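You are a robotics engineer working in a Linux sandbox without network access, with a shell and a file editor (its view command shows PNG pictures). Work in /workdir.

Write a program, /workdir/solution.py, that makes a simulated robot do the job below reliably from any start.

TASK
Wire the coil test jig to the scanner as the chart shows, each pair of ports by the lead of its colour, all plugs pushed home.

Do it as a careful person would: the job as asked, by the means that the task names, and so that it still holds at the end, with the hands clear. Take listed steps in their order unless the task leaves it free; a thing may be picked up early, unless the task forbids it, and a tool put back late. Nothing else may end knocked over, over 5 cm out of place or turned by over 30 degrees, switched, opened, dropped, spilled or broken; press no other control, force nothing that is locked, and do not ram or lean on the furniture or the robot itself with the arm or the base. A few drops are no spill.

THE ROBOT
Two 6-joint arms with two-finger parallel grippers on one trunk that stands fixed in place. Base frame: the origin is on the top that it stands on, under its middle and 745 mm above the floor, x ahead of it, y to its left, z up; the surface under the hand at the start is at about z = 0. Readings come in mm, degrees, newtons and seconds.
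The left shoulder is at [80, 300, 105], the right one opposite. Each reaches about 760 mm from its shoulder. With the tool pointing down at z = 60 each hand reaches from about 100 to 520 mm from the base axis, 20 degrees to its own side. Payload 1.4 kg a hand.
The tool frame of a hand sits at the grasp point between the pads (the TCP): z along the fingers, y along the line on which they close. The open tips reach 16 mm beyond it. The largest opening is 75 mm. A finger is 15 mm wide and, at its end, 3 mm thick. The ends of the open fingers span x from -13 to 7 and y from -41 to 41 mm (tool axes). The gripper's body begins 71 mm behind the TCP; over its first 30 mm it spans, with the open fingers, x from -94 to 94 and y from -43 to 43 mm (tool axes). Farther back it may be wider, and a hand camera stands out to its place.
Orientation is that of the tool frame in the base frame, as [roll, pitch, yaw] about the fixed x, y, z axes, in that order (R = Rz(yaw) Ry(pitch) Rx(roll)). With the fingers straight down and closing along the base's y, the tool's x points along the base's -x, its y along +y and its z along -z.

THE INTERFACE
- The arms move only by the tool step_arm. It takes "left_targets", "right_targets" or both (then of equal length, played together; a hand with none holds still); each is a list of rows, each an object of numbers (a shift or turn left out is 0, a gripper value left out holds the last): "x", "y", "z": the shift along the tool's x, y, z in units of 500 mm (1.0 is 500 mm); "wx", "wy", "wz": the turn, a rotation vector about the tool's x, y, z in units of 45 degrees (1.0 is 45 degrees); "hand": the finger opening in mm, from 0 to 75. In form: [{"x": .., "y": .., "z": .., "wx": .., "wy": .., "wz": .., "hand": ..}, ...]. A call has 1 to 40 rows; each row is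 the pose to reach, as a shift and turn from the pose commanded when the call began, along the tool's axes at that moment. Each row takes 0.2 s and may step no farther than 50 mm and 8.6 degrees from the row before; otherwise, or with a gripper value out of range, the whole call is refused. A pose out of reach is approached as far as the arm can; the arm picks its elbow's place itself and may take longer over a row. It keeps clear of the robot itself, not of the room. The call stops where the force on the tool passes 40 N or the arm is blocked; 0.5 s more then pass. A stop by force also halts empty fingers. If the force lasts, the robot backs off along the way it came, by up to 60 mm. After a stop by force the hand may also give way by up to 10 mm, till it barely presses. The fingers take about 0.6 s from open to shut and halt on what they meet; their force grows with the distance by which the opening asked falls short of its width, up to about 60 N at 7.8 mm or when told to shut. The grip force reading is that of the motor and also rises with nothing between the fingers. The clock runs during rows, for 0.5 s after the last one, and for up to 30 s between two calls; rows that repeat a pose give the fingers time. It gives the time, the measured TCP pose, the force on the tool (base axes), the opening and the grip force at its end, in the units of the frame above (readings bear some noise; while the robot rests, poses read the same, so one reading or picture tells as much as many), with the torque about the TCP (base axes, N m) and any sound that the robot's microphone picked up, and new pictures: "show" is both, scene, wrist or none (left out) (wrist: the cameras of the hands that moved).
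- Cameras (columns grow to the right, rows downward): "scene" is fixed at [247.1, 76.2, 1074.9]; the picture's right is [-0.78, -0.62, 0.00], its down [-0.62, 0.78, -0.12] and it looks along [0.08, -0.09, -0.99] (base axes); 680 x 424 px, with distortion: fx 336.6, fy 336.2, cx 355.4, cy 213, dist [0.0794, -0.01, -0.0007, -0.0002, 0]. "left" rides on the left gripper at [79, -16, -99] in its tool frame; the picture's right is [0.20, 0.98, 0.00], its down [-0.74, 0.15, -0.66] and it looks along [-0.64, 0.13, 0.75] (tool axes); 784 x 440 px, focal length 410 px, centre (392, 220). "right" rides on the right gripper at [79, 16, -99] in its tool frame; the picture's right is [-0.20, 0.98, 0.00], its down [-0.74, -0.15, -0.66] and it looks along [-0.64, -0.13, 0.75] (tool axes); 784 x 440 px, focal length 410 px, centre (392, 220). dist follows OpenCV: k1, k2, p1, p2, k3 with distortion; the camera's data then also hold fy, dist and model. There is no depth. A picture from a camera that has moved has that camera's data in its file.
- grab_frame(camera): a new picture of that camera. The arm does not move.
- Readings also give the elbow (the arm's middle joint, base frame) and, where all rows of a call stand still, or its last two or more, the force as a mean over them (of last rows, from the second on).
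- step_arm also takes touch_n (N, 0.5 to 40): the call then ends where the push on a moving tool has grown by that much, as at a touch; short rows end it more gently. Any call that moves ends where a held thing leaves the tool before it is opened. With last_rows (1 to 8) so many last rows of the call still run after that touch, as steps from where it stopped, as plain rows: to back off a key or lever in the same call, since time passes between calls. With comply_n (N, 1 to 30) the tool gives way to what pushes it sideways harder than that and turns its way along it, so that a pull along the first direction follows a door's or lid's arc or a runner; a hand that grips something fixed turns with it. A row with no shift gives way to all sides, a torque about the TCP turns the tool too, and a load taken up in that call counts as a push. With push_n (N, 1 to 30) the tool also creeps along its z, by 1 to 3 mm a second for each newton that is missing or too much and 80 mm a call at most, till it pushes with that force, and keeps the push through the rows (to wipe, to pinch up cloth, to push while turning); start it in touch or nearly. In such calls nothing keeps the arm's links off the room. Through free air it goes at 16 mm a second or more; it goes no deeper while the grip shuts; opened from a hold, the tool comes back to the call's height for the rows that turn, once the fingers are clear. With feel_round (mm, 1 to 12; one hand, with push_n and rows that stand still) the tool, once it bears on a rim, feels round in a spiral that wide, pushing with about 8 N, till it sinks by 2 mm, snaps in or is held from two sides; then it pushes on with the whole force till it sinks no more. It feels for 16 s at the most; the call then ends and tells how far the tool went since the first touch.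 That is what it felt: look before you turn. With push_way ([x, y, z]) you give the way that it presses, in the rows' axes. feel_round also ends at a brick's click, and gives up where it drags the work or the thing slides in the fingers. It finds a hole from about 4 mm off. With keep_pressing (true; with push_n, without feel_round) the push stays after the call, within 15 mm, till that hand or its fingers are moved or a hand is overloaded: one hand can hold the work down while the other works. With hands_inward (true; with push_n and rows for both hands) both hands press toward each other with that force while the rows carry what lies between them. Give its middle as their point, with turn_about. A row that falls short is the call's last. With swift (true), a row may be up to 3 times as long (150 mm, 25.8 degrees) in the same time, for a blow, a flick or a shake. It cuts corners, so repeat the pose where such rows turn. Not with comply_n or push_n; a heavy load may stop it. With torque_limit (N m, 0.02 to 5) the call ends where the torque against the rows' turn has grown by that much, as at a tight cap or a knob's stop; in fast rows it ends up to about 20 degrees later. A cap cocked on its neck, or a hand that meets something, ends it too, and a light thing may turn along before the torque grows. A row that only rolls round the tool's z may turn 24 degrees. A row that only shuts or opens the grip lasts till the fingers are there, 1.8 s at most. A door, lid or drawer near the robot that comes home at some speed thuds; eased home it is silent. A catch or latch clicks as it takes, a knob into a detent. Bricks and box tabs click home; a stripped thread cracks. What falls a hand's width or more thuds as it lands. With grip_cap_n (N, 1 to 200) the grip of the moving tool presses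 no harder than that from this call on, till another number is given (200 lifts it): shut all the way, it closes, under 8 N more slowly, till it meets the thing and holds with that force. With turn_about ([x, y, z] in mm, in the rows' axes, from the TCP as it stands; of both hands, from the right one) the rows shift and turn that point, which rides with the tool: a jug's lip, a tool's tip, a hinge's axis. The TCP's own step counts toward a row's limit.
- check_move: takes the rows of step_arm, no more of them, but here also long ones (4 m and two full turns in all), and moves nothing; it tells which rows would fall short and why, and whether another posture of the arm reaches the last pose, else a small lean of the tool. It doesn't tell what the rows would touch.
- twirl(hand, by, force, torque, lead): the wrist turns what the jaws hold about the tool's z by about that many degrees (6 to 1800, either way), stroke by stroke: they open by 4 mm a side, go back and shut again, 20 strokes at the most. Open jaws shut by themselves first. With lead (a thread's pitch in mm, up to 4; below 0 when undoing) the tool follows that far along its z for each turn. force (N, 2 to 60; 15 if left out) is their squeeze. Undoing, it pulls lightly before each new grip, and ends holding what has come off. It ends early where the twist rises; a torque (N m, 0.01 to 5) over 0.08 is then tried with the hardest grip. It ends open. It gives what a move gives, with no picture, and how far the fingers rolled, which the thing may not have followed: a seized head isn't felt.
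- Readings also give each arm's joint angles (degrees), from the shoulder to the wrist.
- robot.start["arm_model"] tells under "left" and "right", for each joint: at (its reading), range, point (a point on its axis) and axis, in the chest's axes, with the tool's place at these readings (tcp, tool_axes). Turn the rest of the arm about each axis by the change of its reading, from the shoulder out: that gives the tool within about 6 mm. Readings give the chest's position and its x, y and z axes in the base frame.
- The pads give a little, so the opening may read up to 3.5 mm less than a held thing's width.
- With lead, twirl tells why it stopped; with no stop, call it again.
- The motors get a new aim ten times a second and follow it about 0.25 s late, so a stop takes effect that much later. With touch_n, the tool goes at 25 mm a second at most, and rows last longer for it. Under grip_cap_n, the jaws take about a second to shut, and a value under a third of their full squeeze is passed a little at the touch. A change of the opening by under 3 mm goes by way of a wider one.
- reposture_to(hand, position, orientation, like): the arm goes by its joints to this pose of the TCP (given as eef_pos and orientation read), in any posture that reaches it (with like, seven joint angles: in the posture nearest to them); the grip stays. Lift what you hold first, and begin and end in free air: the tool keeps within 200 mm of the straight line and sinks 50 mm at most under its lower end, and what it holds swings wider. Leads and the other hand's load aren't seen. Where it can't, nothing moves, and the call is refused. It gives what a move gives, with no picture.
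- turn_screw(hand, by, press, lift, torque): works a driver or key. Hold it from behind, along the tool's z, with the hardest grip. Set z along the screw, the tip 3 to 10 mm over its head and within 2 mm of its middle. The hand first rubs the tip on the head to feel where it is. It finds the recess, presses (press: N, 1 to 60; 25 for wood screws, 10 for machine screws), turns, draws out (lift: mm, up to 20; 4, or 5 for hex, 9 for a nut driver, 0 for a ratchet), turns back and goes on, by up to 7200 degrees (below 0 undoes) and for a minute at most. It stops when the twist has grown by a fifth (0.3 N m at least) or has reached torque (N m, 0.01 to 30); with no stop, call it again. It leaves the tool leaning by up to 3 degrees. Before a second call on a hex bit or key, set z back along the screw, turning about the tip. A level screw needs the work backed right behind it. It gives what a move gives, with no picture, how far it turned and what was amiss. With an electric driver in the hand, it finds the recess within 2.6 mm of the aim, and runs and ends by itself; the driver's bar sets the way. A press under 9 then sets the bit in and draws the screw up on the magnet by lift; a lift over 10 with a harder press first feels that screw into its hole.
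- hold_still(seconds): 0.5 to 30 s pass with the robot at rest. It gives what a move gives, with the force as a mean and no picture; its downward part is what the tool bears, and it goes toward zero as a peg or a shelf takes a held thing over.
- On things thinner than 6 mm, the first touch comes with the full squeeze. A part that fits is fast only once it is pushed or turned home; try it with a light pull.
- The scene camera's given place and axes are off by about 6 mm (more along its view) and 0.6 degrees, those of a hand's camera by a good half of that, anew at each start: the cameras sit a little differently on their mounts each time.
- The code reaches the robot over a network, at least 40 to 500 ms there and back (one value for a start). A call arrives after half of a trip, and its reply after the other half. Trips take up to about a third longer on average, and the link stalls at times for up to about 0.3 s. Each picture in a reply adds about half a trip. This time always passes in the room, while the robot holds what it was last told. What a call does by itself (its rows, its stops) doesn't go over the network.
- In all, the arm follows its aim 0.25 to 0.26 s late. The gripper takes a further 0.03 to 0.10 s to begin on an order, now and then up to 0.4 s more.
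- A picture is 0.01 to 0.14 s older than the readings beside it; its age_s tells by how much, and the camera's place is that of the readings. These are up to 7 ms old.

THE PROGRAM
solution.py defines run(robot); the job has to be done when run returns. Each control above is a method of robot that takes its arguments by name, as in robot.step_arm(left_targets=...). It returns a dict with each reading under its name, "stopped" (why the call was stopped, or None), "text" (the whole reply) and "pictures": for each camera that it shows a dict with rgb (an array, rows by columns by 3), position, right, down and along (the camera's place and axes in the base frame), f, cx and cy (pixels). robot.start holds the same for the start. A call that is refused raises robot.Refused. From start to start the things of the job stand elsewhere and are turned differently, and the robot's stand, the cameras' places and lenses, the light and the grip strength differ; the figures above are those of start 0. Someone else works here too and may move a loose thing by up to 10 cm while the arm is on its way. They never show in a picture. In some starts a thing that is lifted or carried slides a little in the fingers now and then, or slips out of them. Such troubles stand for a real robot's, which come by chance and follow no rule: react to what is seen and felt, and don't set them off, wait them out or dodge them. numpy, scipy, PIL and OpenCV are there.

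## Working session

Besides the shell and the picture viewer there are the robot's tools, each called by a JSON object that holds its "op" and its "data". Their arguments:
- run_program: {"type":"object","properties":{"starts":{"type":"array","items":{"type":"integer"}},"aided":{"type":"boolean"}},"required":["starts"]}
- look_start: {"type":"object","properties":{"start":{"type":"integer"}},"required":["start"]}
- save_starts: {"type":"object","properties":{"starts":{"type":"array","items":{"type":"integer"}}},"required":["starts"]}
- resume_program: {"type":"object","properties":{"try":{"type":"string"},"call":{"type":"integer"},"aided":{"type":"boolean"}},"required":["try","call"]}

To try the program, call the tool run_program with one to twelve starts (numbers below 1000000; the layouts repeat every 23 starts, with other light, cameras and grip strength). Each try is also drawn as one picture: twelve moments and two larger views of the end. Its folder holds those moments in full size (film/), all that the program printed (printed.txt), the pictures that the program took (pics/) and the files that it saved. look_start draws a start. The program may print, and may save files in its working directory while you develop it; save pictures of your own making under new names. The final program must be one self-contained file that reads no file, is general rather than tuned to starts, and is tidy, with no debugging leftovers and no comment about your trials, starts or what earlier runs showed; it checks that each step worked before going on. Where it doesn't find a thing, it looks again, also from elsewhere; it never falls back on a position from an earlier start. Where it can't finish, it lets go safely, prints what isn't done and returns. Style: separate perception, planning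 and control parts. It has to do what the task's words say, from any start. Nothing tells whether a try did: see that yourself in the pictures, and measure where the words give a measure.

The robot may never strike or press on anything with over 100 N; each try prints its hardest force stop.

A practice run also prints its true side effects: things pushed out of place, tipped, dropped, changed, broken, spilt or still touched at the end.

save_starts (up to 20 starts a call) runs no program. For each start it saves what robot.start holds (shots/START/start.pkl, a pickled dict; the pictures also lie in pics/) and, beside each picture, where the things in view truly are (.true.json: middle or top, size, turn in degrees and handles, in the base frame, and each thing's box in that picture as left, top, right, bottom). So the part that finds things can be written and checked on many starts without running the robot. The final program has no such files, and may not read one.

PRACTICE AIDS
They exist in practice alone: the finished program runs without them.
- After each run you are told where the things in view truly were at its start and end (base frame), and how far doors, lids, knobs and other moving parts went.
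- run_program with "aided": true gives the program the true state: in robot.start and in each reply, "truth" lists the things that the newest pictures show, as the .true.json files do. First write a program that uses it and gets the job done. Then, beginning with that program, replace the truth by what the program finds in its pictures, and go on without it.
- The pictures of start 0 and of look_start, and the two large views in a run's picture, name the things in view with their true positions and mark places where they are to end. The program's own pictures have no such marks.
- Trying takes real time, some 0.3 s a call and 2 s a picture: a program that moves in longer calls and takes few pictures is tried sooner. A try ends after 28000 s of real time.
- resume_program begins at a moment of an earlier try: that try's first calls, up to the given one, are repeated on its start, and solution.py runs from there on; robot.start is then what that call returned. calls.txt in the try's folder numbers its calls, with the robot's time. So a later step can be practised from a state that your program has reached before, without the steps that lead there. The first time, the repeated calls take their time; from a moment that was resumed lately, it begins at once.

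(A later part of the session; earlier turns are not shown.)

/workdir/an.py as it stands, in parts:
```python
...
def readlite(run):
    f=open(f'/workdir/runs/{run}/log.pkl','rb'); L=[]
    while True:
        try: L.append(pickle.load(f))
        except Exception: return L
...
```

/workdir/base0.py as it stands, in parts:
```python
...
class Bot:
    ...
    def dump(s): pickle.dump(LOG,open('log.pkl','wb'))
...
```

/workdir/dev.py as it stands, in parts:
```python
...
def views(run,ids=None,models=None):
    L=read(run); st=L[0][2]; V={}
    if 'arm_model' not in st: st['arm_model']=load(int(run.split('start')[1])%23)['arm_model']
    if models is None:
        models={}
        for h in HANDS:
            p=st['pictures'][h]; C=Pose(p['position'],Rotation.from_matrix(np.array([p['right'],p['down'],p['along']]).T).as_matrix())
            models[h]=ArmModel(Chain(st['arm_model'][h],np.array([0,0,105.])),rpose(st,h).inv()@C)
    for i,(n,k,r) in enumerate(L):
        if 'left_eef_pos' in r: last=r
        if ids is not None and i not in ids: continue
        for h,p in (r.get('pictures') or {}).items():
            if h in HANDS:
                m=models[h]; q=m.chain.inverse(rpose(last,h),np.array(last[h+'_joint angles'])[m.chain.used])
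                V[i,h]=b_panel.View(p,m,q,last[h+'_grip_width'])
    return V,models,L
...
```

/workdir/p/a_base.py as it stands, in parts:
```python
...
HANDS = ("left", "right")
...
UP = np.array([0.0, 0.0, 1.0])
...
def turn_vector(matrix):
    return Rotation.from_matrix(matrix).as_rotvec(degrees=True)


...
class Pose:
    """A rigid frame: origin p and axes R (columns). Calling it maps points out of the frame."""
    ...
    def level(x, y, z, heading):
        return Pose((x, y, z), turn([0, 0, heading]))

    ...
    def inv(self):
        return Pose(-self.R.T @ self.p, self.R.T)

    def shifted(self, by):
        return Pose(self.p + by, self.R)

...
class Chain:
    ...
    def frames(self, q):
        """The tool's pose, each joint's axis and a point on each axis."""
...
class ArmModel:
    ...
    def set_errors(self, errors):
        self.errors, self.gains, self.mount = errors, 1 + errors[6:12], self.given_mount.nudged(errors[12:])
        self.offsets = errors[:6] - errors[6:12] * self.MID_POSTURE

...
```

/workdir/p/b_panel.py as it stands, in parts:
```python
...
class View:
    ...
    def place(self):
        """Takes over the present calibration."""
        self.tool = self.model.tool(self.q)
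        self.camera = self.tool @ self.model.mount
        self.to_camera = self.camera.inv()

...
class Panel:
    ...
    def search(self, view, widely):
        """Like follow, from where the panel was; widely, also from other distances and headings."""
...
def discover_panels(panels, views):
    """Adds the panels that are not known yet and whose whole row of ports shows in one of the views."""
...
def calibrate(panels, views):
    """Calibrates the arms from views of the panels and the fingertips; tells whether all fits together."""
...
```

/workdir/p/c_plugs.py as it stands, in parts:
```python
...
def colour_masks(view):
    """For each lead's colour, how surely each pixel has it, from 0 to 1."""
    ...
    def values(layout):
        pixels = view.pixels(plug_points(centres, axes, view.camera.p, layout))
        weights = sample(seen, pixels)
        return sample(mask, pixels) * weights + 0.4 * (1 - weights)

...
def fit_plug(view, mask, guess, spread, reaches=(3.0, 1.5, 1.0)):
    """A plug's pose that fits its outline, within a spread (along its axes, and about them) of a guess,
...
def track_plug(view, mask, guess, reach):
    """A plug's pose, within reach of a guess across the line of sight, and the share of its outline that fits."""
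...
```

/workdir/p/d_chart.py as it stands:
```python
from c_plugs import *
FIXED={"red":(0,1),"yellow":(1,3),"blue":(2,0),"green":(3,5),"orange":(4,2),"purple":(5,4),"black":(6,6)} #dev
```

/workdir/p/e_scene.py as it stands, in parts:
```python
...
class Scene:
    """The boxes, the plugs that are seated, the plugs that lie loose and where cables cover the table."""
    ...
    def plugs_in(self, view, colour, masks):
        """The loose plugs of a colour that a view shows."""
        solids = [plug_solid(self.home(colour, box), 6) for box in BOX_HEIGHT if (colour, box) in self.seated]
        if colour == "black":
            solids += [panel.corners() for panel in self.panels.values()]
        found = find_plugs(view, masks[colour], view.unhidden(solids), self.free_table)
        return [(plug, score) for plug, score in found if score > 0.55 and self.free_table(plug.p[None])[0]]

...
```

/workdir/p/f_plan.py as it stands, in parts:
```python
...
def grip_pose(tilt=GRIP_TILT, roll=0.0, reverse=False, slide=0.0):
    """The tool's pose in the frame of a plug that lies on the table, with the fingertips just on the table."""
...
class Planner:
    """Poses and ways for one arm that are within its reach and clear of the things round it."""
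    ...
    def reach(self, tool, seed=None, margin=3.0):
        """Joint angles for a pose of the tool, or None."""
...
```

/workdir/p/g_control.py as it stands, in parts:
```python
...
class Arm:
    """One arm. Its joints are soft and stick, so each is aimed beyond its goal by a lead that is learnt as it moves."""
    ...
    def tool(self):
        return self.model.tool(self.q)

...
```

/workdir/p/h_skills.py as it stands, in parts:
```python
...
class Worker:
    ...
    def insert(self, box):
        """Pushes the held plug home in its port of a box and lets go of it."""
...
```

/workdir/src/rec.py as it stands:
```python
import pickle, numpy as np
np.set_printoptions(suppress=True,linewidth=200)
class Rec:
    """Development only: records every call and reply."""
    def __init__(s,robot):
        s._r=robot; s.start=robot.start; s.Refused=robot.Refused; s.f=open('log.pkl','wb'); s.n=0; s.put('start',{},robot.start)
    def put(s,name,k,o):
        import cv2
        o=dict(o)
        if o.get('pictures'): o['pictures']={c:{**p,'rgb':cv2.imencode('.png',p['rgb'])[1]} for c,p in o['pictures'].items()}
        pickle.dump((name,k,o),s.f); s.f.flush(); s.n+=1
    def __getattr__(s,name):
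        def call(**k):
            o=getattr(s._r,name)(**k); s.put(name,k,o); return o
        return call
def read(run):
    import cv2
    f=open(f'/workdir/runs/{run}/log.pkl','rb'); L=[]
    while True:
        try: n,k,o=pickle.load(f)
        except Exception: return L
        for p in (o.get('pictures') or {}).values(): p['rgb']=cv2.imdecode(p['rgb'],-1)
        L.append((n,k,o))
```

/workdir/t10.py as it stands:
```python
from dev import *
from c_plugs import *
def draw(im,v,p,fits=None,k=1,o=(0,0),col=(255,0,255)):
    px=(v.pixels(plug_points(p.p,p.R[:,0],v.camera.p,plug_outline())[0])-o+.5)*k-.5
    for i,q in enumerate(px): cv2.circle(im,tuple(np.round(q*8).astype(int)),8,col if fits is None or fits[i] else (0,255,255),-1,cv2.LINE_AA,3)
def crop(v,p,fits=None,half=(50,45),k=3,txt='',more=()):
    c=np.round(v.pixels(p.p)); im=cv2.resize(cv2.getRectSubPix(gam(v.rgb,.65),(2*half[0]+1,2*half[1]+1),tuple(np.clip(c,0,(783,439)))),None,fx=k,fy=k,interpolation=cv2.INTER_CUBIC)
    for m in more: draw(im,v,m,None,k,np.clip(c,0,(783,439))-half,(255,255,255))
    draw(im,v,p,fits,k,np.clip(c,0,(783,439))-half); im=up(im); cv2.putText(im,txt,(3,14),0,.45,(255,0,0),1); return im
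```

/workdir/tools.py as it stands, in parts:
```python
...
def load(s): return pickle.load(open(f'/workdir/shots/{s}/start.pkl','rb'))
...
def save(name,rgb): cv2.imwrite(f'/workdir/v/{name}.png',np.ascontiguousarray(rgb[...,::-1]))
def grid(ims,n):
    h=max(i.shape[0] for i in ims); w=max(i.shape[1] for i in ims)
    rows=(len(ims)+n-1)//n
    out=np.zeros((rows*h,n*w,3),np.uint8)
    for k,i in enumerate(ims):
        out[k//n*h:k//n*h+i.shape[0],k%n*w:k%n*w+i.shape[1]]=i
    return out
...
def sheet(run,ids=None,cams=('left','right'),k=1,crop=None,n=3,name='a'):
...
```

```bash
cd /workdir; export OMP_NUM_THREADS=1; cat > tr.py <<'E'
from an import *
import re
run=sys.argv[1]; pat=sys.argv[2]; L=readlite(run); last=None
a,b=(int(sys.argv[3]),int(sys.argv[4])) if len(sys.argv)>3 else (0,9999)
for i,(n,k,r) in enumerate(L):
    if r.get('pictures') and a<=i<=b:
        T=[(t['name'],t.get('centre'),t.get('yaw_deg',t.get('turn'))) for t in r.get('truth',[]) if re.search(pat,t['name'])]
        if T and T!=last: print(i,T); last=T
E
python - <<'E'
import sys; sys.path.insert(0,'/workdir')
from an import *
L=readlite('017_start21'); print(L[57][2]['truth'][:3]); print([t['name'] for t in L[57][2]['truth']])
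E
python tr.py 017_start21 'jig|scanner' | cut -c1-200 | uniq -f1 | head -30; grep -v 'track\|loose\|miss' runs/017_start12/printed.txt | cut -c1-170 | head -120
```

```text
[{'name': 'coil scanner', 'centre': [498.0, -210.0, 58.0], 'size': [260.0, 105.0, 115.0], 'yaw': -90.0, 'tilt': 0, 'foot_top_z': [0.0, 115.0]}, {'name': 'red lead', 'centre': [338.0, -221.0, 4.0], 'corners': [[352.0, -110.0, 6.0], [295.0, -316.0, 2.0], [319.0, -322.0, 4.0], [380.0, -109.0, 6.0]], 'top_z': 6.0}, {'name': 'red plug', 'centre': [351.0, -84.0, 6.0], 'size': [12.0, 12.0, 56.0], 'yaw': 158.0, 'tilt': 90, 'foot_top_z': [0.0, 12.0]}]
['coil scanner', 'red lead', 'red plug', 'red plug', 'yellow lead', 'yellow plug', 'yellow plug', 'blue lead', 'blue plug', 'blue plug', 'green lead', 'green plug', 'green plug', 'orange lead', 'orange plug', 'orange plug']
0 [('coil scanner', [498.0, -210.0, 58.0], None)]
   38.0 #10 l panels [('jig', array([426., 272.,  42.]), np.float64(1.3)), ('scanner', array([451., -14.,  42.]), np.float64(-0.3))] 16
   50.5 #11 l STEP left green [401.4 241.3   5.9] -88.2 None (array([300. , 200. ,   6.2]), np.float64(0.0))
   54.2 #12 l inspect [([401.0, 240.0, 6.0], -88, 0.95), ([373.0, 239.0, 6.0], -88, 0.94)]
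   54.2 #12 l step left green [400.9 239.7   5.6] -87.7 None (array([300. , 175. ,   6.2]), np.float64(0.0)) 0.0
   65.4 #18 l TROUBLE the fingers do not get round the plug
   70.0 #19 l STEP right yellow [372.3 -80.3   5.9] 55.5 scanner None
   75.6 #20 r inspect [([367.0, -78.0, 6.0], 54, 0.95), ([345.0, -61.0, 6.0], 57, 0.66)]
   70.0 #20 l step right yellow [366.9 -77.5   5.9] 54.0 scanner None 0.0
   70.0 #26 l TROUBLE the fingers do not get round the plug
   93.0 #27 l STEP right red [377.9 113.8   5.9] 79.6 scanner None
   97.8 #28 r inspect [([375.0, 116.0, 6.0], 76, 0.93), ([346.0, 115.0, 6.0], 80, 0.93)]
   93.0 #28 l step right red [374.9 115.7   5.7] 76.0 scanner None 0.0
  111.5 #35 r gripped 11.0
  113.3 #36 r   held [-2.4  0.4  0.2] [0.  1.3 0.1] share 0.5 w 11.0
  119.3 #37 r   held [-2.2 -0.4  0.3] [-0.   0.3 -0.7] share 0.6 w 11.0
  119.3 #37 r panel [-3.9  2.8  0.9] [-0.1 -0.3 -0. ]
  122.0 #38 r   held [ 0.7 -0.1  0.1] [-0.  -0.4  0.1] share 0.5 w 11.0
  122.0 #38 r line 32 tip [-33.    3.   -1.5] found
  123.7 #39 r   held [ 0.6 -0.1 -0.1] [-0.  -0.  -0.2] share 0.5 w 11.0
  123.7 #39 r line 16 tip [-13.2  -1.6   1.8] found
  125.3 #40 r line 7 tip [-9.  -0.6 -2.1] found
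  126.9 #41 r line 2.5 tip [-1.4  2.2  2.9] found
  128.5 #42 r line 2.5 tip [-4.8 -1.5 -1.3] found
  129.9 #43 r   push 0 0 [-3.5 -1.9 -2.5] F [-2.9 -3.3 -0.2] 11.0 
  130.9 #44 r   push 2 0 [-1.6 -0.6 -3. ] F [-4.3 -4.9 -0.6] 11.0 
  131.9 #45 r   push 4 0 [-0.5  0.3 -2.4] F [-4.6 -4.3  0.1] 11.0 
  133.0 #46 r   push 6 1 [ 3.9 -0.4 -1.1] F [-5.5 -6.1 -0.6] 11.0 
  134.0 #47 r   push 8 2 [ 4.4 -0.6 -0.8] F [-4.9 -3.9 -0.5] 11.0 
  135.1 #48 r   push 10 3 [ 6.2 -0.7 -0.9] F [-6.3 -3.5 -0.5] 11.0 
  136.2 #49 r   push 11 4 [10.1 -1.  -0.7] F [-7.  -3.7 -1.2] 11.0 
  137.2 #50 r   push 12 3 [11.  -0.7 -0.8] F [-7.7 -4.5 -1.6] 11.0 
  138.2 #51 r   push 14 4 [11.3 -0.9 -0.7] F [-8.8 -4.  -1.1] 11.0 
  139.3 #52 r   push 16 5 [11.9 -0.8 -0.7] F [-9.1 -3.9 -1. ] 11.0 
  140.4 #53 r   push 18 6 [13.3 -1.4 -0.8] F [-11.4  -3.9  -1. ] 11.0 
  141.5 #54 r   push 19 8 [14.  -1.4 -0.7] F [-13.2  -5.   -0.4] 11.0 
  142.5 #55 r   push 19 10 [15.6 -2.1 -0.5] F [-14.3  -5.5  -0.5] 11.0 
  143.6 #56 r   push 19 11.5 [16.3 -2.2 -0.2] F [-14.6  -3.5  -0.1] 11.0 
  144.6 #57 r   push 19 13 [20.3 -2.4 -0.3] F [-17.3  -3.8  -0.3] 11.0 snap
   93.0 #60 l SEATED red scanner
  158.1 #61 l STEP right red [349.3 111.    6. ] 81.6 None (array([300. , 125. ,   6.2]), np.float64(0.0))
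  163.3 #62 r inspect [([345.0, 116.0, 6.0], 79, 0.93)]
  158.1 #62 l step right red [345.5 116.2   5.7] 79.0 None (array([ 220. , -100. ,    6.2]), np.float64(0.0)) 0.0
  177.3 #69 r gripped 11.0
  179.2 #70 r   held [-4.5 -0.1  0.3] [-0.   1.8 -0.5] share 0.5 w 11.0
  200.8 #76 l STEP right red [208.1 -43.7   6.1] 50.1 None (array([ 240. , -100. ,    6.2]), np.float64(0.0))
  207.9 #77 r inspect [([206.0, -38.0, 6.0], 47, 0.95)]
  200.8 #77 l step right red [205.9 -38.4   6. ] 46.8 None (array([280. , 125. ,   6.2]), np.float64(0.0)) 0.0
  200.8 #83 l TROUBLE the fingers do not get round the plug
  227.0 #84 l STEP left purple [316.8 252.4   5.8] -89.5 jig None
  230.0 #85 l inspect [([317.0, 253.0, 6.0], -90, 0.95), ([340.0, 253.0, 6.0], -92, 0.95)]
  230.0 #85 l step left purple [316.6 252.7   5.8] -89.9 jig None 0.0
  241.9 #91 l TROUBLE the fingers do not get round the plug
  246.3 #92 l STEP right red [209.3 -43.6   6.1] 49.3 None (array([ 240. , -100. ,    6.2]), np.float64(0.0))
  253.4 #93 r inspect [([206.0, -39.0, 6.0], 47, 0.95)]
  246.3 #93 l step right red [205.7 -38.6   6. ] 46.9 None (array([280. , 125. ,   6.2]), np.float64(0.0)) 0.0
  246.3 #97 l TROUBLE a move was stopped: stopped in row 4 (right hand): the force on the tool passed its limit at 40 N (the readings are from after the stop); the comman
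  268.5 #98 l STEP left blue [247.5 176.    5.9] -66.1 jig None
  273.1 #99 l inspect [([249.0, 175.0, 6.0], -65, 0.95), ([223.0, 163.0, 6.0], -65, 0.92)]
  273.1 #99 l step left blue [248.9 175.3   5.7] -64.5 jig None 0.0
  284.1 #105 l TROUBLE the fingers do not get round the plug
  288.5 #106 l STEP right black [258.3  65.1   6. ] 111.8 scanner None
  293.1 #107 r inspect [([229.0, 59.0, 6.0], 114, 0.92), ([255.0, 70.0, 6.0], 112, 0.88)]
  288.5 #107 l step right black [254.9  70.3   6.1] 111.5 scanner None 0.0
  303.4 #112 r gripped 10.7
  305.3 #113 r   held [ 0.8 -0.4 -0.1] [ 0.   0.1 -0.5] share 0.3 w 10.7
  312.5 #114 r   held [-4.1 -0.3 -2.1] [-0. -2.  0.] share 0.1 w 10.7
  312.5 #114 r panel [ 2.3 -1.6 -1.1] [-0.1  0.7  0.4]
  315.3 #115 r   held [ 0.  0. -0.] [-0. -0. -0.] share 0.0 w 10.7
  315.3 #115 r line 32 tip [-32.8   0.4   1.3] found
  316.9 #116 r   held [0.9 3.5 2.5] [-0.  -0.4  0.3] share 0.1 w 10.7
  316.9 #116 r line 16 tip [-17.7   0.5  -0.4] found
  318.6 #117 r line 7 tip [-4.7  1.9  2. ] found
  320.2 #118 r line 2.5 tip [-3.5 -0.9 -0.9] found
  321.7 #119 r line 2.5 tip [-0.9  0.9  0.8] found
  322.9 #120 r   push 0 0 [ 0.2 -1.3 -0. ] F [-3.6 -2.4 -1.2] 10.7 
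  323.9 #121 r   push 2 0 [ 1.6 -0.7 -1. ] F [-4.9 -1.6 -0.7] 10.7 
  325.0 #122 r   push 4 0 [ 3.2 -1.6 -0.9] F [-4.3 -1.7  0.1] 10.7 
  326.0 #123 r   push 6 1 [ 4.9 -1.4 -0.8] F [-6.6 -3.3  0.2] 10.7 
  327.1 #124 r   push 8 2 [ 5.8 -1.7 -0.6] F [-6.9 -1.6 -0.3] 10.7 
  328.1 #125 r   push 10 3 [ 9.2 -1.8 -0.1] F [-6.5 -1.9  0. ] 10.7 
  329.2 #126 r   push 12 3 [10.8 -1.8 -0.6] F [-7.  -1.1 -0.5] 10.7 
  330.2 #127 r   push 14 4 [12.5 -1.9 -0.2] F [-8.8 -2.2 -0.2] 10.7 
  331.3 #128 r   push 16 5 [13.5 -1.9 -0.4] F [-11.6  -2.    0.5] 10.7 
  332.4 #129 r   push 18 6 [14.4 -2.1  0. ] F [-13.6  -1.7   0.8] 10.7 
  333.4 #130 r   push 19 8 [17.8 -2.1  0.4] F [-12.2  -0.5   0.3] 10.7 snap
  288.5 #133 l SEATED black scanner
  345.7 #134 l STEP right black [232.3  53.    6. ] 111.1 None (array([280. ,  75. ,   6.2]), np.float64(0.0))
  350.9 #135 r inspect [([229.0, 59.0, 6.0], 112, 0.86)]
  345.7 #135 l step right black [229.2  58.9   6. ] 112.1 None (array([ 340. , -200. ,    6.2]), np.float64(-19.999999999999996)) 0.0
  365.1 #142 r gripped 10.7
  367.0 #143 r   held [-0.1  0.6  0.8] [0.  0.1 0.6] share 0.3 w 10.7
  387.6 #148 l STEP right black [ 344.5 -195.     6.2] -54.0 None (array([260. , -50. ,   6.2]), np.float64(0.0))
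  398.2 #150 r inspect [([343.0, -195.0, 6.0], -56, 0.88)]
  387.6 #150 l step right black [ 342.6 -194.7    5.8] -55.8 None (array([260. ,   0. ,   6.2]), np.float64(0.0)) 0.0
  407.1 #154 r gripped 11.0
  408.9 #155 r   held [-0.7 -0.6 -1.7] [-0.   3.2 -0.8] share 0.3 w 11.0
  427.7 #161 l STEP left black [274.9  -0.4   6.1] 28.1 jig None
  439.0 #163 l inspect [([274.0, 2.0, 6.0], 24, 0.85)]
  439.0 #163 l step left black [273.7   1.9   5.6] 24.4 jig None 0.0
  452.9 #170 l gripped 11.0
  454.8 #171 l   held [-2.  -0.6  1.4] [ 0.  -0.6 -0.8] share 0.2 w 11.0
  460.4 #172 l   held [ 0.7 -0.1 -9.9] [-0.  12.1 -0.3] share 0.4 w 11.0
  460.4 #172 l panel [17.4 -5.7 -0.5] [ 0.2 -0.1  6. ]
  463.4 #173 l   held [0.3 0.4 0.5] [ 0.  -0.6  0.4] share 0.6 w 11.0
  463.4 #173 l line 32 tip [-29.4   3.6   1.2] found
  465.1 #174 l   held [ 1.  -0.3 -1. ] [-0.   1.1 -0.4] share 0.5 w 11.0
  465.1 #174 l line 16 tip [-14.6  -1.7  -2. ] found
  466.7 #175 l line 7 tip [-8.5  1.9 -2.2] found
  468.2 #176 l line 2.5 tip [-3.5  0.1 -2.2] found
  469.8 #177 l line 2.5 tip [-1.7 -1.   2.1] found
  471.0 #178 l   push 0 0 [ 2.7 -0.3  2.1] F [-3.5  1.  -0.3] 11.0 
  472.0 #179 l   push 2 0 [ 4.2 -0.3  1.5] F [-3.3  1.1 -0.3] 11.0 
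  473.1 #180 l   push 4 0 [4.8 0.2 1.3] F [-6.1  1.8 -0.3] 11.0 
  474.1 #181 l   push 6 1 [5.  0.3 1.1] F [-8.   1.5  0.6] 11.0 
  475.2 #182 l   push 8 2 [5.2 0.3 0.8] F [-9.6  0.8  1.1] 11.0 
  476.2 #183 l   push 10 3 [5.5 0.4 0.4] F [-13.8   1.7   1.5] 11.0 
  477.5 #184 l   push 11 4 [ 5.6 -0.1 -0.1] F [-13.3   0.4   2.2] 11.0 
  478.5 #185 l   push 12 3 [ 5.4 -0.1 -0.7] F [-12.9   0.5   1.2] 11.0 
  479.6 #186 l   push 14 4 [ 5.7  0.2 -1.3] F [-15.5   1.8   2.6] 11.0 
  480.6 #187 l   push 16 5 [ 5.8  0.1 -1.8] F [-17.4   1.4   3.5] 11.0 
```

```bash
cd /workdir; export OMP_NUM_THREADS=1; python -c "
from tools import *
sheet('017_start0',ids=[13,14,16,19,24,48,49,58,62,63],k=0.7,n=3,name='a')
"; ls runs/017_start0/film
```

```text
00_0s.png
01_13s.png
02_28s.png
03_43s.png
04_62s.png
05_73s.png
06_94s.png
07_107s.png
08_121s.png
09_141s.png
10_159s.png
11_177s.png
```

View /workdir/v/a.png

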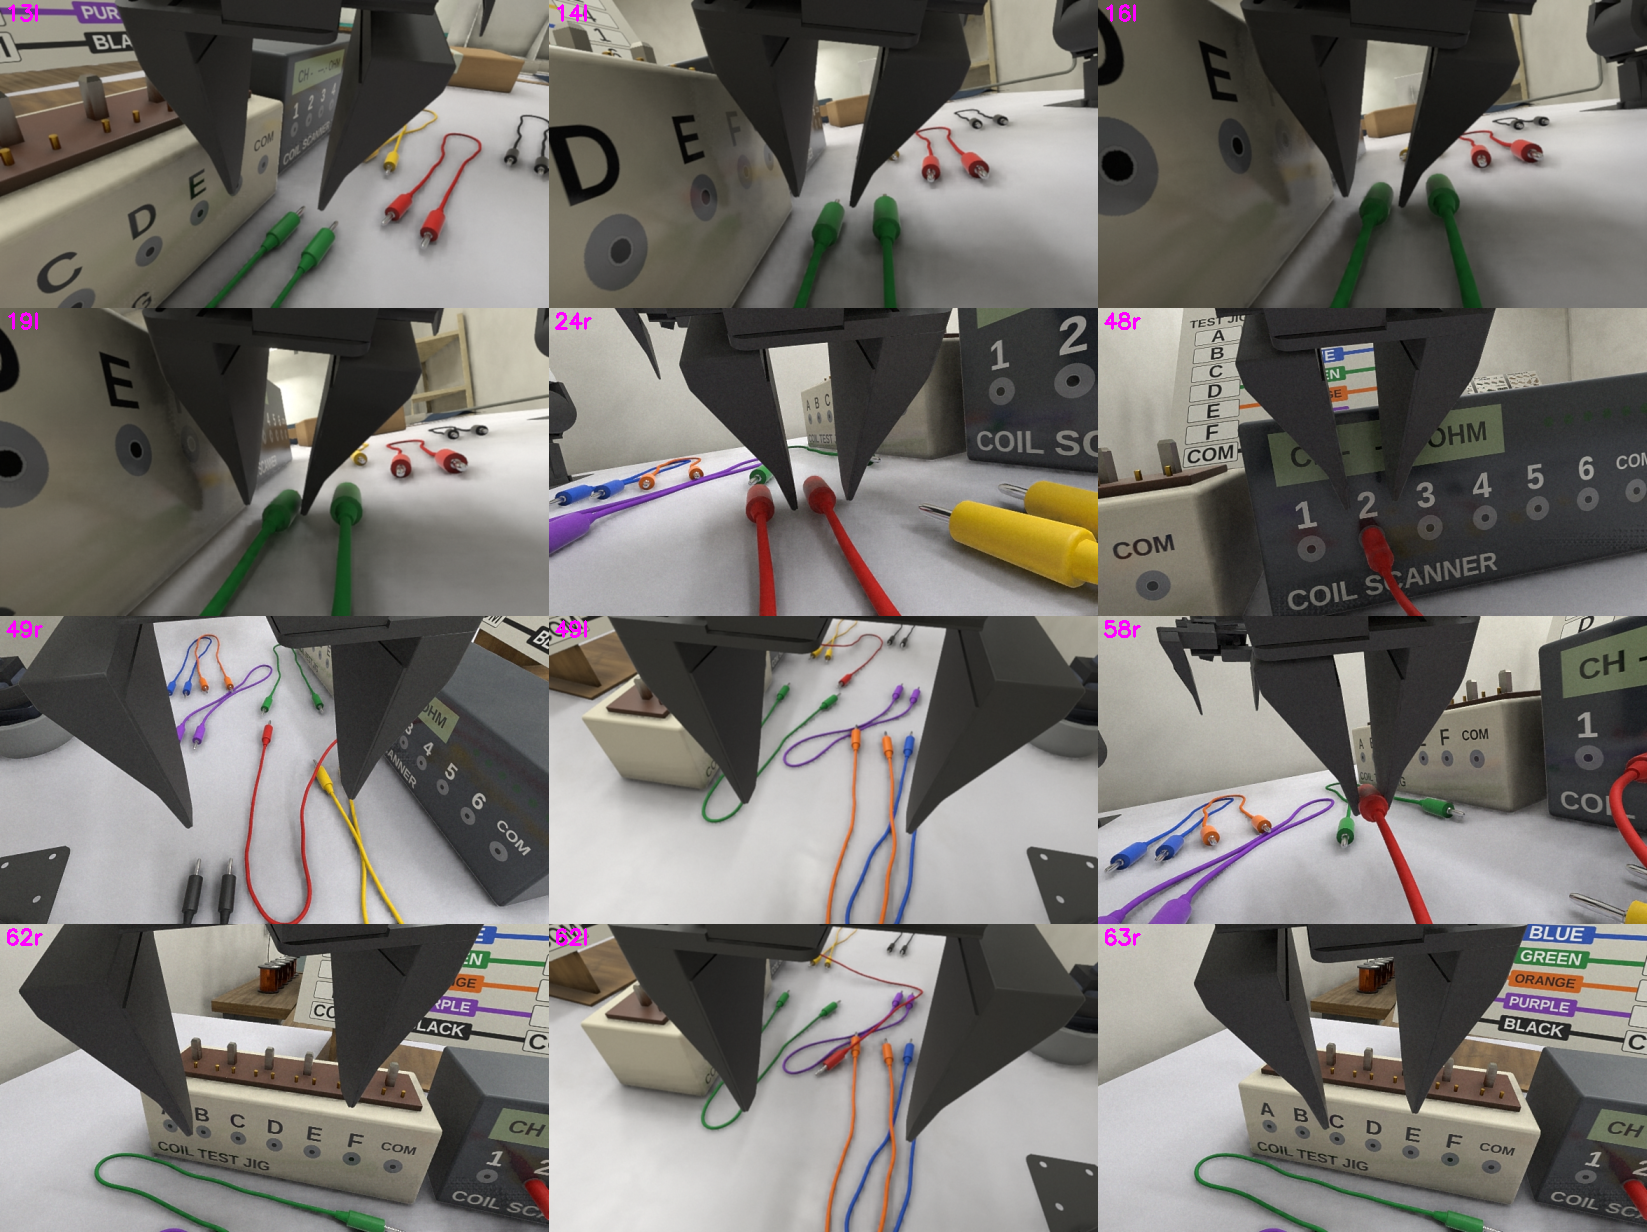

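```bash
cd /workdir; export OMP_NUM_THREADS=1; cat > tx.py <<'E'
from an import *
run=sys.argv[1]; L=readlite(run)
skip=('left_','right_','chest','clock')
for i in range(int(sys.argv[2]),int(sys.argv[3])+1):
    if i>=len(L): break
    n,k,r=L[i]
    hs=[h for h in HANDS if h+'_targets' in k] or HANDS
    print(i,n,[(h[0],len(k.get(h+'_targets',[])),np.round(r[h+'_eef_pos']).tolist(),np.round(r[h+'_joint angles']).astype(int).tolist(),np.round(r[h+'_contact_force']).tolist(),r[h+'_grip_width']) for h in hs if h+'_eef_pos' in r],r.get('stopped'),[l[:260] for l in r.get('text','').split('\n') if not l.startswith(skip) and 'pics/' not in l and 'truth' not in l and l.strip()][:3])
E
python tx.py 017_start0 57 63; python tx.py 017_start2 150 161;
```

```text
57 step_arm [('r', 5, [313.0, -87.0, 13.0], [32, 0, 0, 137, 10, 65, -33], [-1.0, 0.0, 1.0], 10.9)] None ["right joints allow a turn about the tool's z of: [160.0, -80.0]"]
58 step_arm [('r', 6, [313.0, -88.0, 48.0], [31, -5, 0, 132, 19, 65, -33], [-2.0, -1.0, -1.0], 10.9)] None ["right joints allow a turn about the tool's z of: [160.0, -80.0]"]
59 step_arm [('r', 33, [288.0, 105.0, 81.0], [68, 35, 0, 70, 60, 121, 51], [-1.0, -5.0, -1.0], 10.9)] None ['right hand out of reach, approached as far as the arm can: row 25 (row 25: the arm would meet the other arm; short by 9.0 mm and 3.0 degrees)', "right joints allow a turn about the tool's z of: [60.0, 0.0]"]
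60 step_arm [('r', 11, [287.0, 104.0, 67.0], [67, 35, 0, 73, 56, 120, 50], [0.0, -1.0, 1.0], 10.9)] None ['right hand out of reach, approached as far as the arm can: row 7 (row 7: the arm would meet the other arm; short by 6.0 mm and 1.0 degrees)', "right joints allow a turn about the tool's z of: [60.0, 0.0]"]
61 step_arm [('r', 6, [319.0, 77.0, 119.0], [60, 36, 0, 59, 69, 111, 36], [-3.0, -4.0, -2.0], 29.9)] None ["right joints allow a turn about the tool's z of: [80.0, -160.0]"]
62 step_arm [('l', 37, [278.0, 301.0, 150.0], [8, -10, 0, 108, 83, 86, -82], [-0.0, 0.0, -1.0], 74.9), ('r', 37, [348.0, 50.0, 151.0], [54, 45, 0, 35, 87, 105, 25], [-3.0, -5.0, -3.0], 74.9)] None ['right hand out of reach, approached as far as the arm can: row 2 (row 2: joint 4 at its end (1 is at the shoulder); short by 7.0 mm and 1.0 degrees)', "left joints allow a turn about the tool's z of: [30.0, -220.0]", "right joints allow a turn about the tool's z of: [90.0, -140.0]"]
63 step_arm [('r', 22, [348.0, 50.0, 152.0], [54, 45, 0, 34, 87, 105, 24], [-2.0, -3.0, -2.0], 39.8)] None ['right hand out of reach, approached as far as the arm can: row 1 (row 1: joint 4 at its end (1 is at the shoulder); short by 35.0 mm and 6.0 degrees)', "right joints allow a turn about the tool's z of: [90.0, -150.0]"]
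150 step_arm [('l', 4, [234.0, 161.0, 30.0], [59, -26, 0, 152, 28, 128, 50], [0.0, -0.0, 2.0], 23.8)] None ["left joints allow a turn about the tool's z of: [20.0, -70.0]", 'stops so far: 1, the hardest at 40 N']
151 step_arm [('l', 40, [304.0, 300.0, 152.0], [8, -8, 0, 106, 80, 87, -86], [1.0, -1.0, 2.0], 74.8), ('r', 40, [308.0, -313.0, 156.0], [5, -8, 0, 104, 81, 87, -88], [-2.0, -0.0, -2.0], 75.1)] None ["left joints allow a turn about the tool's z of: [30.0, -220.0]", "right joints allow a turn about the tool's z of: [220.0, -20.0]", 'stops so far: 1, the hardest at 40 N']
152 step_arm [('l', 2, [303.0, 300.0, 152.0], [8, -8, 0, 106, 80, 87, -86], [2.0, -0.0, -1.0], 74.8), ('r', 2, [308.0, -313.0, 156.0], [5, -8, 0, 104, 81, 87, -88], [-3.0, 0.0, -2.0], 75.1)] None ["left joints allow a turn about the tool's z of: [30.0, -220.0]", "right joints allow a turn about the tool's z of: [220.0, -20.0]", 'stops so far: 1, the hardest at 40 N']
153 step_arm [('r', 16, [344.0, -138.0, 80.0], [33, 10, 0, 103, 59, 84, -59], [0.0, 0.0, -0.0], 40.0)] None ["right joints allow a turn about the tool's z of: [190.0, -50.0]", 'stops so far: 1, the hardest at 40 N']
154 step_arm [('r', 21, [299.0, -141.0, 32.0], [21, 0, 0, 128, 42, 53, -80], [1.0, -1.0, -1.0], 24.1)] None ["right joints allow a turn about the tool's z of: [210.0, -30.0]", 'stops so far: 1, the hardest at 40 N']
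155 step_arm [('r', 7, [306.0, -129.0, 30.0], [21, -1, 0, 131, 35, 51, -78], [-3.0, 1.0, 0.0], 24.1)] None ["right joints allow a turn about the tool's z of: [210.0, -30.0]", 'stops so far: 1, the hardest at 40 N']
156 step_arm [('r', 7, [279.0, -124.0, 20.0], [26, -4, 0, 137, 31, 54, -74], [-1.0, -1.0, 1.0], 24.1)] stopped in row 4 (right hand): the force on the tool passed its limit at 40 N (the readings are from after the stop); the commanded pose is now the measured one ["right joints allow a turn about the tool's z of: [210.0, -40.0]", 'stops so far: 2, the hardest at 40 N', 'stopped in row 4 (right hand): the force on the tool passed its limit at 40 N (the readings are from after the stop); the commanded pose is now the measured one']
157 reposture_to [('l', 0, [302.0, 300.0, 153.0], [8, -9, 0, 106, 80, 87, -86], [-0.0, -0.0, 0.0], 74.8), ('r', 0, [279.0, -124.0, 20.0], [26, -4, 0, 137, 31, 54, -74], [0.0, -0.0, 1.0], 24.1)] None ['stops so far: 2, the hardest at 40 N']
158 step_arm [('l', 20, [306.0, 300.0, 151.0], [8, -8, 0, 106, 79, 87, -86], [-0.0, -0.0, -1.0], 74.8), ('r', 20, [310.0, -317.0, 166.0], [5, -8, 0, 103, 81, 88, -88], [0.0, -1.0, 1.0], 75.1)] None ["left joints allow a turn about the tool's z of: [30.0, -220.0]", "right joints allow a turn about the tool's z of: [220.0, -20.0]", 'stops so far: 2, the hardest at 40 N']
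159 step_arm [('l', 13, [389.0, 67.0, 82.0], [38, 26, 0, 82, 63, 83, -59], [0.0, -1.0, -0.0], 39.7)] None ["left joints allow a turn about the tool's z of: [50.0, -180.0]", 'stops so far: 2, the hardest at 40 N']
160 step_arm [('l', 13, [389.0, 63.0, 39.0], [29, 18, 0, 105, 37, 61, -62], [0.0, -1.0, -1.0], 23.8)] stopped in row 12 (left hand): the force on the tool passed its limit at 40 N (the readings are from after the stop); the commanded pose is now the measured one ["left joints allow a turn about the tool's z of: [50.0, -190.0]", 'stops so far: 3, the hardest at 40 N', 'stopped in row 12 (left hand): the force on the tool passed its limit at 40 N (the readings are from after the stop); the commanded pose is now the measured one']
161 reposture_to [('l', 0, [389.0, 63.0, 39.0], [29, 18, 0, 105, 37, 61, -62], [0.0, 1.0, -0.0], 23.8), ('r', 0, [310.0, -317.0, 166.0], [5, -8, 0, 103, 81, 88, -88], [0.0, -0.0, 1.0], 75.1)] None ['stops so far: 3, the hardest at 40 N']
```

```bash
cd /workdir; export OMP_NUM_THREADS=1; cat > replay.py <<'E'
"""calibrated views of a run"""
from t10 import *
from e_scene import *
import os,pickle
def calibrated(run,ids,ncal=11):
    f=f'/workdir/runs/{run}/cal.pkl'
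    if not os.path.exists(f):
        V,M,L=views(run,range(1,ncal+1)); vs=[V[k] for k in sorted(V)]; P={}
        discover_panels(P,vs[4:]); calibrate(P,vs)
        for p in P.values(): p.first_sighting=None
        pickle.dump(({h:M[h].errors for h in HANDS},P),open(f,'wb'))
    e,P=pickle.load(open(f,'rb'))
    V,M,L=views(run,ids)
    for h in HANDS: M[h].set_errors(e[h])
    for v in V.values(): v.place()
    return V,M,P,L
E
python - <<'E'
s=open('/workdir/src/rec.py').read()
s=s.replace("def read(run):","def read(run,ids=None):").replace("        for p in (o.get('pictures') or {}).values(): p['rgb']=cv2.imdecode(p['rgb'],-1)","        if ids is not None and len(L) and len(L) not in ids: o['pictures']=None\n        for p in (o.get('pictures') or {}).values(): p['rgb']=cv2.imdecode(p['rgb'],-1)")
open('/workdir/src/rec.py','w').write(s)
s=open('/workdir/dev.py').read().replace("L=read(run);","L=read(run,ids);"); open('/workdir/dev.py','w').write(s)
s=open('/workdir/tools.py').read().replace("L=read(run);","L=read(run,ids);"); open('/workdir/tools.py','w').write(s)
E
cat > t18.py <<'E'
from replay import *
V,M,P,L=calibrated('017_start0',range(50,59))
print(L[59][2].keys())
v=V[50,'right']; sc=Scene(); sc.panels=P
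p=sc.plugs_in(v,'red',colour_masks(v))[0][0]; p0=p; ims=[crop(v,p,k=4)]
for i in (51,52,53,56):
    v=V[i,'right']; m=colour_masks(v)['red']
    p,sh=track_plug(v,m,p,6)
    for _ in range(3): q,f=fit_plug(v,m,p,[5,3,3,.01,2,3])
    print(i,p0.inv()(p.p),p0.inv()(q.p),turn_vector(p0.R.T@q.R)); ims.append(crop(v,q,f,k=4))
h=v.tool.inv()@p; v=V[58,'right']; m=colour_masks(v)['red']
for _ in range(3):
    q,f=fit_plug(v,m,v.tool@h,[3,3,3,.01,6,1],(4,2.5,1.5,1,1)); print((v.tool@h).inv()(q.p)); h=v.tool.inv()@q
ims.append(crop(v,q,f,k=4))
save('a',grid(ims,3))
E
python t18.py
```

```text
dict_keys(['stopped', 'text', 'clock', 'left_eef_pos', 'left_orientation', 'left_contact_force', 'left_torque', 'left_grip_width', 'left_grip_force', 'left_joint angles', 'left_elbow', 'right_eef_pos', 'right_orientation', 'right_contact_force', 'right_torque', 'right_grip_width', 'right_grip_force', 'right_joint angles', 'right_elbow', 'right hand out of reach, approached as far as the arm can', "right joints allow a turn about the tool's z of", 'chest position', 'chest axes', 'truth', 'pictures'])
51 [ 2.23  0.1  -0.66] [ 3.64 -0.08 -1.26] [-0.01 -3.61  0.46]
52 [ 2.79 -0.42 -0.71] [ 3.07 -0.46 -0.79] [-0.   -3.63  0.32]
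53 [ 3.97 -0.59 -0.5 ] [ 4.13 -0.61 -0.53] [-0.   -4.09  0.44]
56 [ 4.44  0.59 -0.78] [ 4.85  0.52 -0.86] [-0.01 -3.98  0.64]
[-4.25 -0.15  1.25]
[-0.84 -0.05  0.18]
[-0.12 -0.04  0.01]
```

View /workdir/v/a.png

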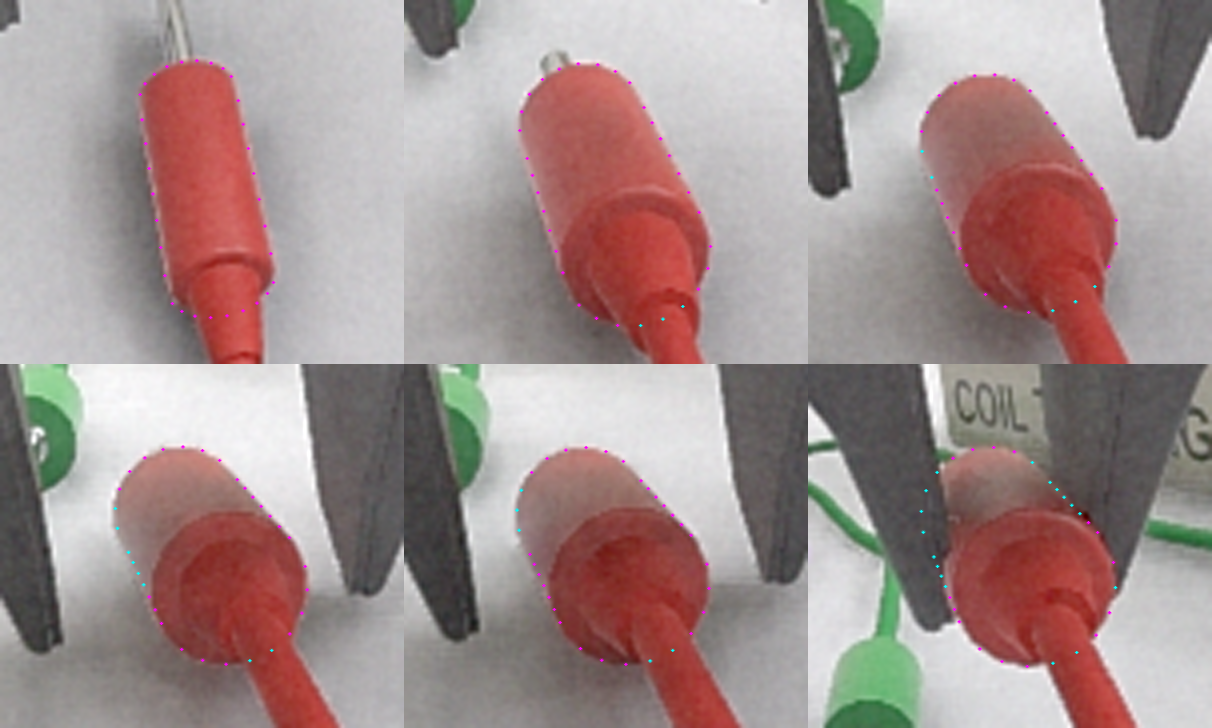

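```bash
cd /workdir; export OMP_NUM_THREADS=1; cat > t19.py <<'E'
from dev import *
from g_control import *
class R: 
    class Refused(Exception): pass
r=R(); r.start=load(0); A={h:Arm(r,h) for h in HANDS}
sc=Scene(); pl=Planner(A['left'],A['right'],sc); ch=A['left'].model.chain
def ok(t):
    for u in (t,t.shifted(UP*40)):
        q=pl.reach(u,margin=4)
        if q is None: return False
        _,ax,pt=ch.frames(q)
        seg=np.linspace(pt[2],pt[3],12); 
        if np.hypot(seg[:,0],seg[:,1]).min()<85 or np.hypot(*u(pl.points)[:,:2].T).min()<60: return False
    return True
for name,g in (('tilt42',grip_pose()),('tilt15',grip_pose(15))):
  print(name)
  for x in range(380,79,-50):
    row=[]
    for y in range(300,-251,-50):
        hs=[h for h in range(-170,171,10) if ok(Pose.level(x,y,6.2,h)@g)]
        row.append('%4d:%-4d'%(min(hs),max(hs)) if hs else '    -    ')
    print('%3d'%x,' '.join(row))
  print('   ',' '.join('%6d   '%y for y in range(300,-251,-50)))
E
python t19.py
```

```text
tilt42
380  -90:90   -100:80   -110:70   -110:60   -120:60   -130:50   -130:40   -130:30   -120:20   -120:10   -100:-10   -80:-40 
330  -80:90   -100:70   -110:70   -120:60   -130:50   -130:50   -140:40   -140:30   -130:20   -130:10   -120:-10  -100:-30 
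280  -80:80    -90:70   -110:60   -120:50   -130:40   -140:40   -140:40   -150:30   -140:20   -140:10   -130:0    -110:-20 
230  -70:70    -90:60   -110:50   -120:40   -130:30   -140:30   -150:30   -150:30   -150:20   -150:10   -140:0    -130:-20 
180  -60:60    -90:40   -110:30   -130:20   -140:0    -150:-20  -160:-40  -160:20   -160:-10  -160:-20  -150:-30  -130:-40 
130     -         -     -110:0    -140:10   -150:0    -160:-30  -160:-60  -170:-80  -170:-80  -160:-80  -160:-70  -140:-70 
 80     -         -     -100:-50  -150:-10  -160:-10  -170:-130     -         -     -170:-110 -170:-100 -160:-100 -150:-110
       300       250       200       150       100        50         0       -50      -100      -150      -200      -250   
tilt15
380 -110:110  -120:100  -130:90   -130:80   -140:80   -150:70   -150:60   -140:40    -90:-10      -         -         -    
330 -110:110  -120:100  -130:90   -140:80   -140:70   -150:70   -160:60   -160:60   -140:20       -         -         -    
280 -110:110  -120:90   -130:80   -140:70   -150:70   -160:60   -160:50   -170:50   -160:40   -120:0        -         -    
230 -110:110  -120:90   -140:80   -150:70   -160:60   -160:50   -170:50   -170:40   -170:40   -150:10       -         -    
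180 -110:110  -130:80   -150:70   -160:60   -170:50   -170:40   -170:40   -170:40   -170:30   -170:20   -110:-40      -    
130  -90:90   -140:70   -160:50   -170:30   -170:0    -170:-30  -130:30   -160:170  -170:170  -170:20   -140:-30      -    
 80     -     -140:0    -170:170  -170:170   -70:170      -         -         -         -         -         -         -    
       300       250       200       150       100        50         0       -50      -100      -150      -200      -250   
```

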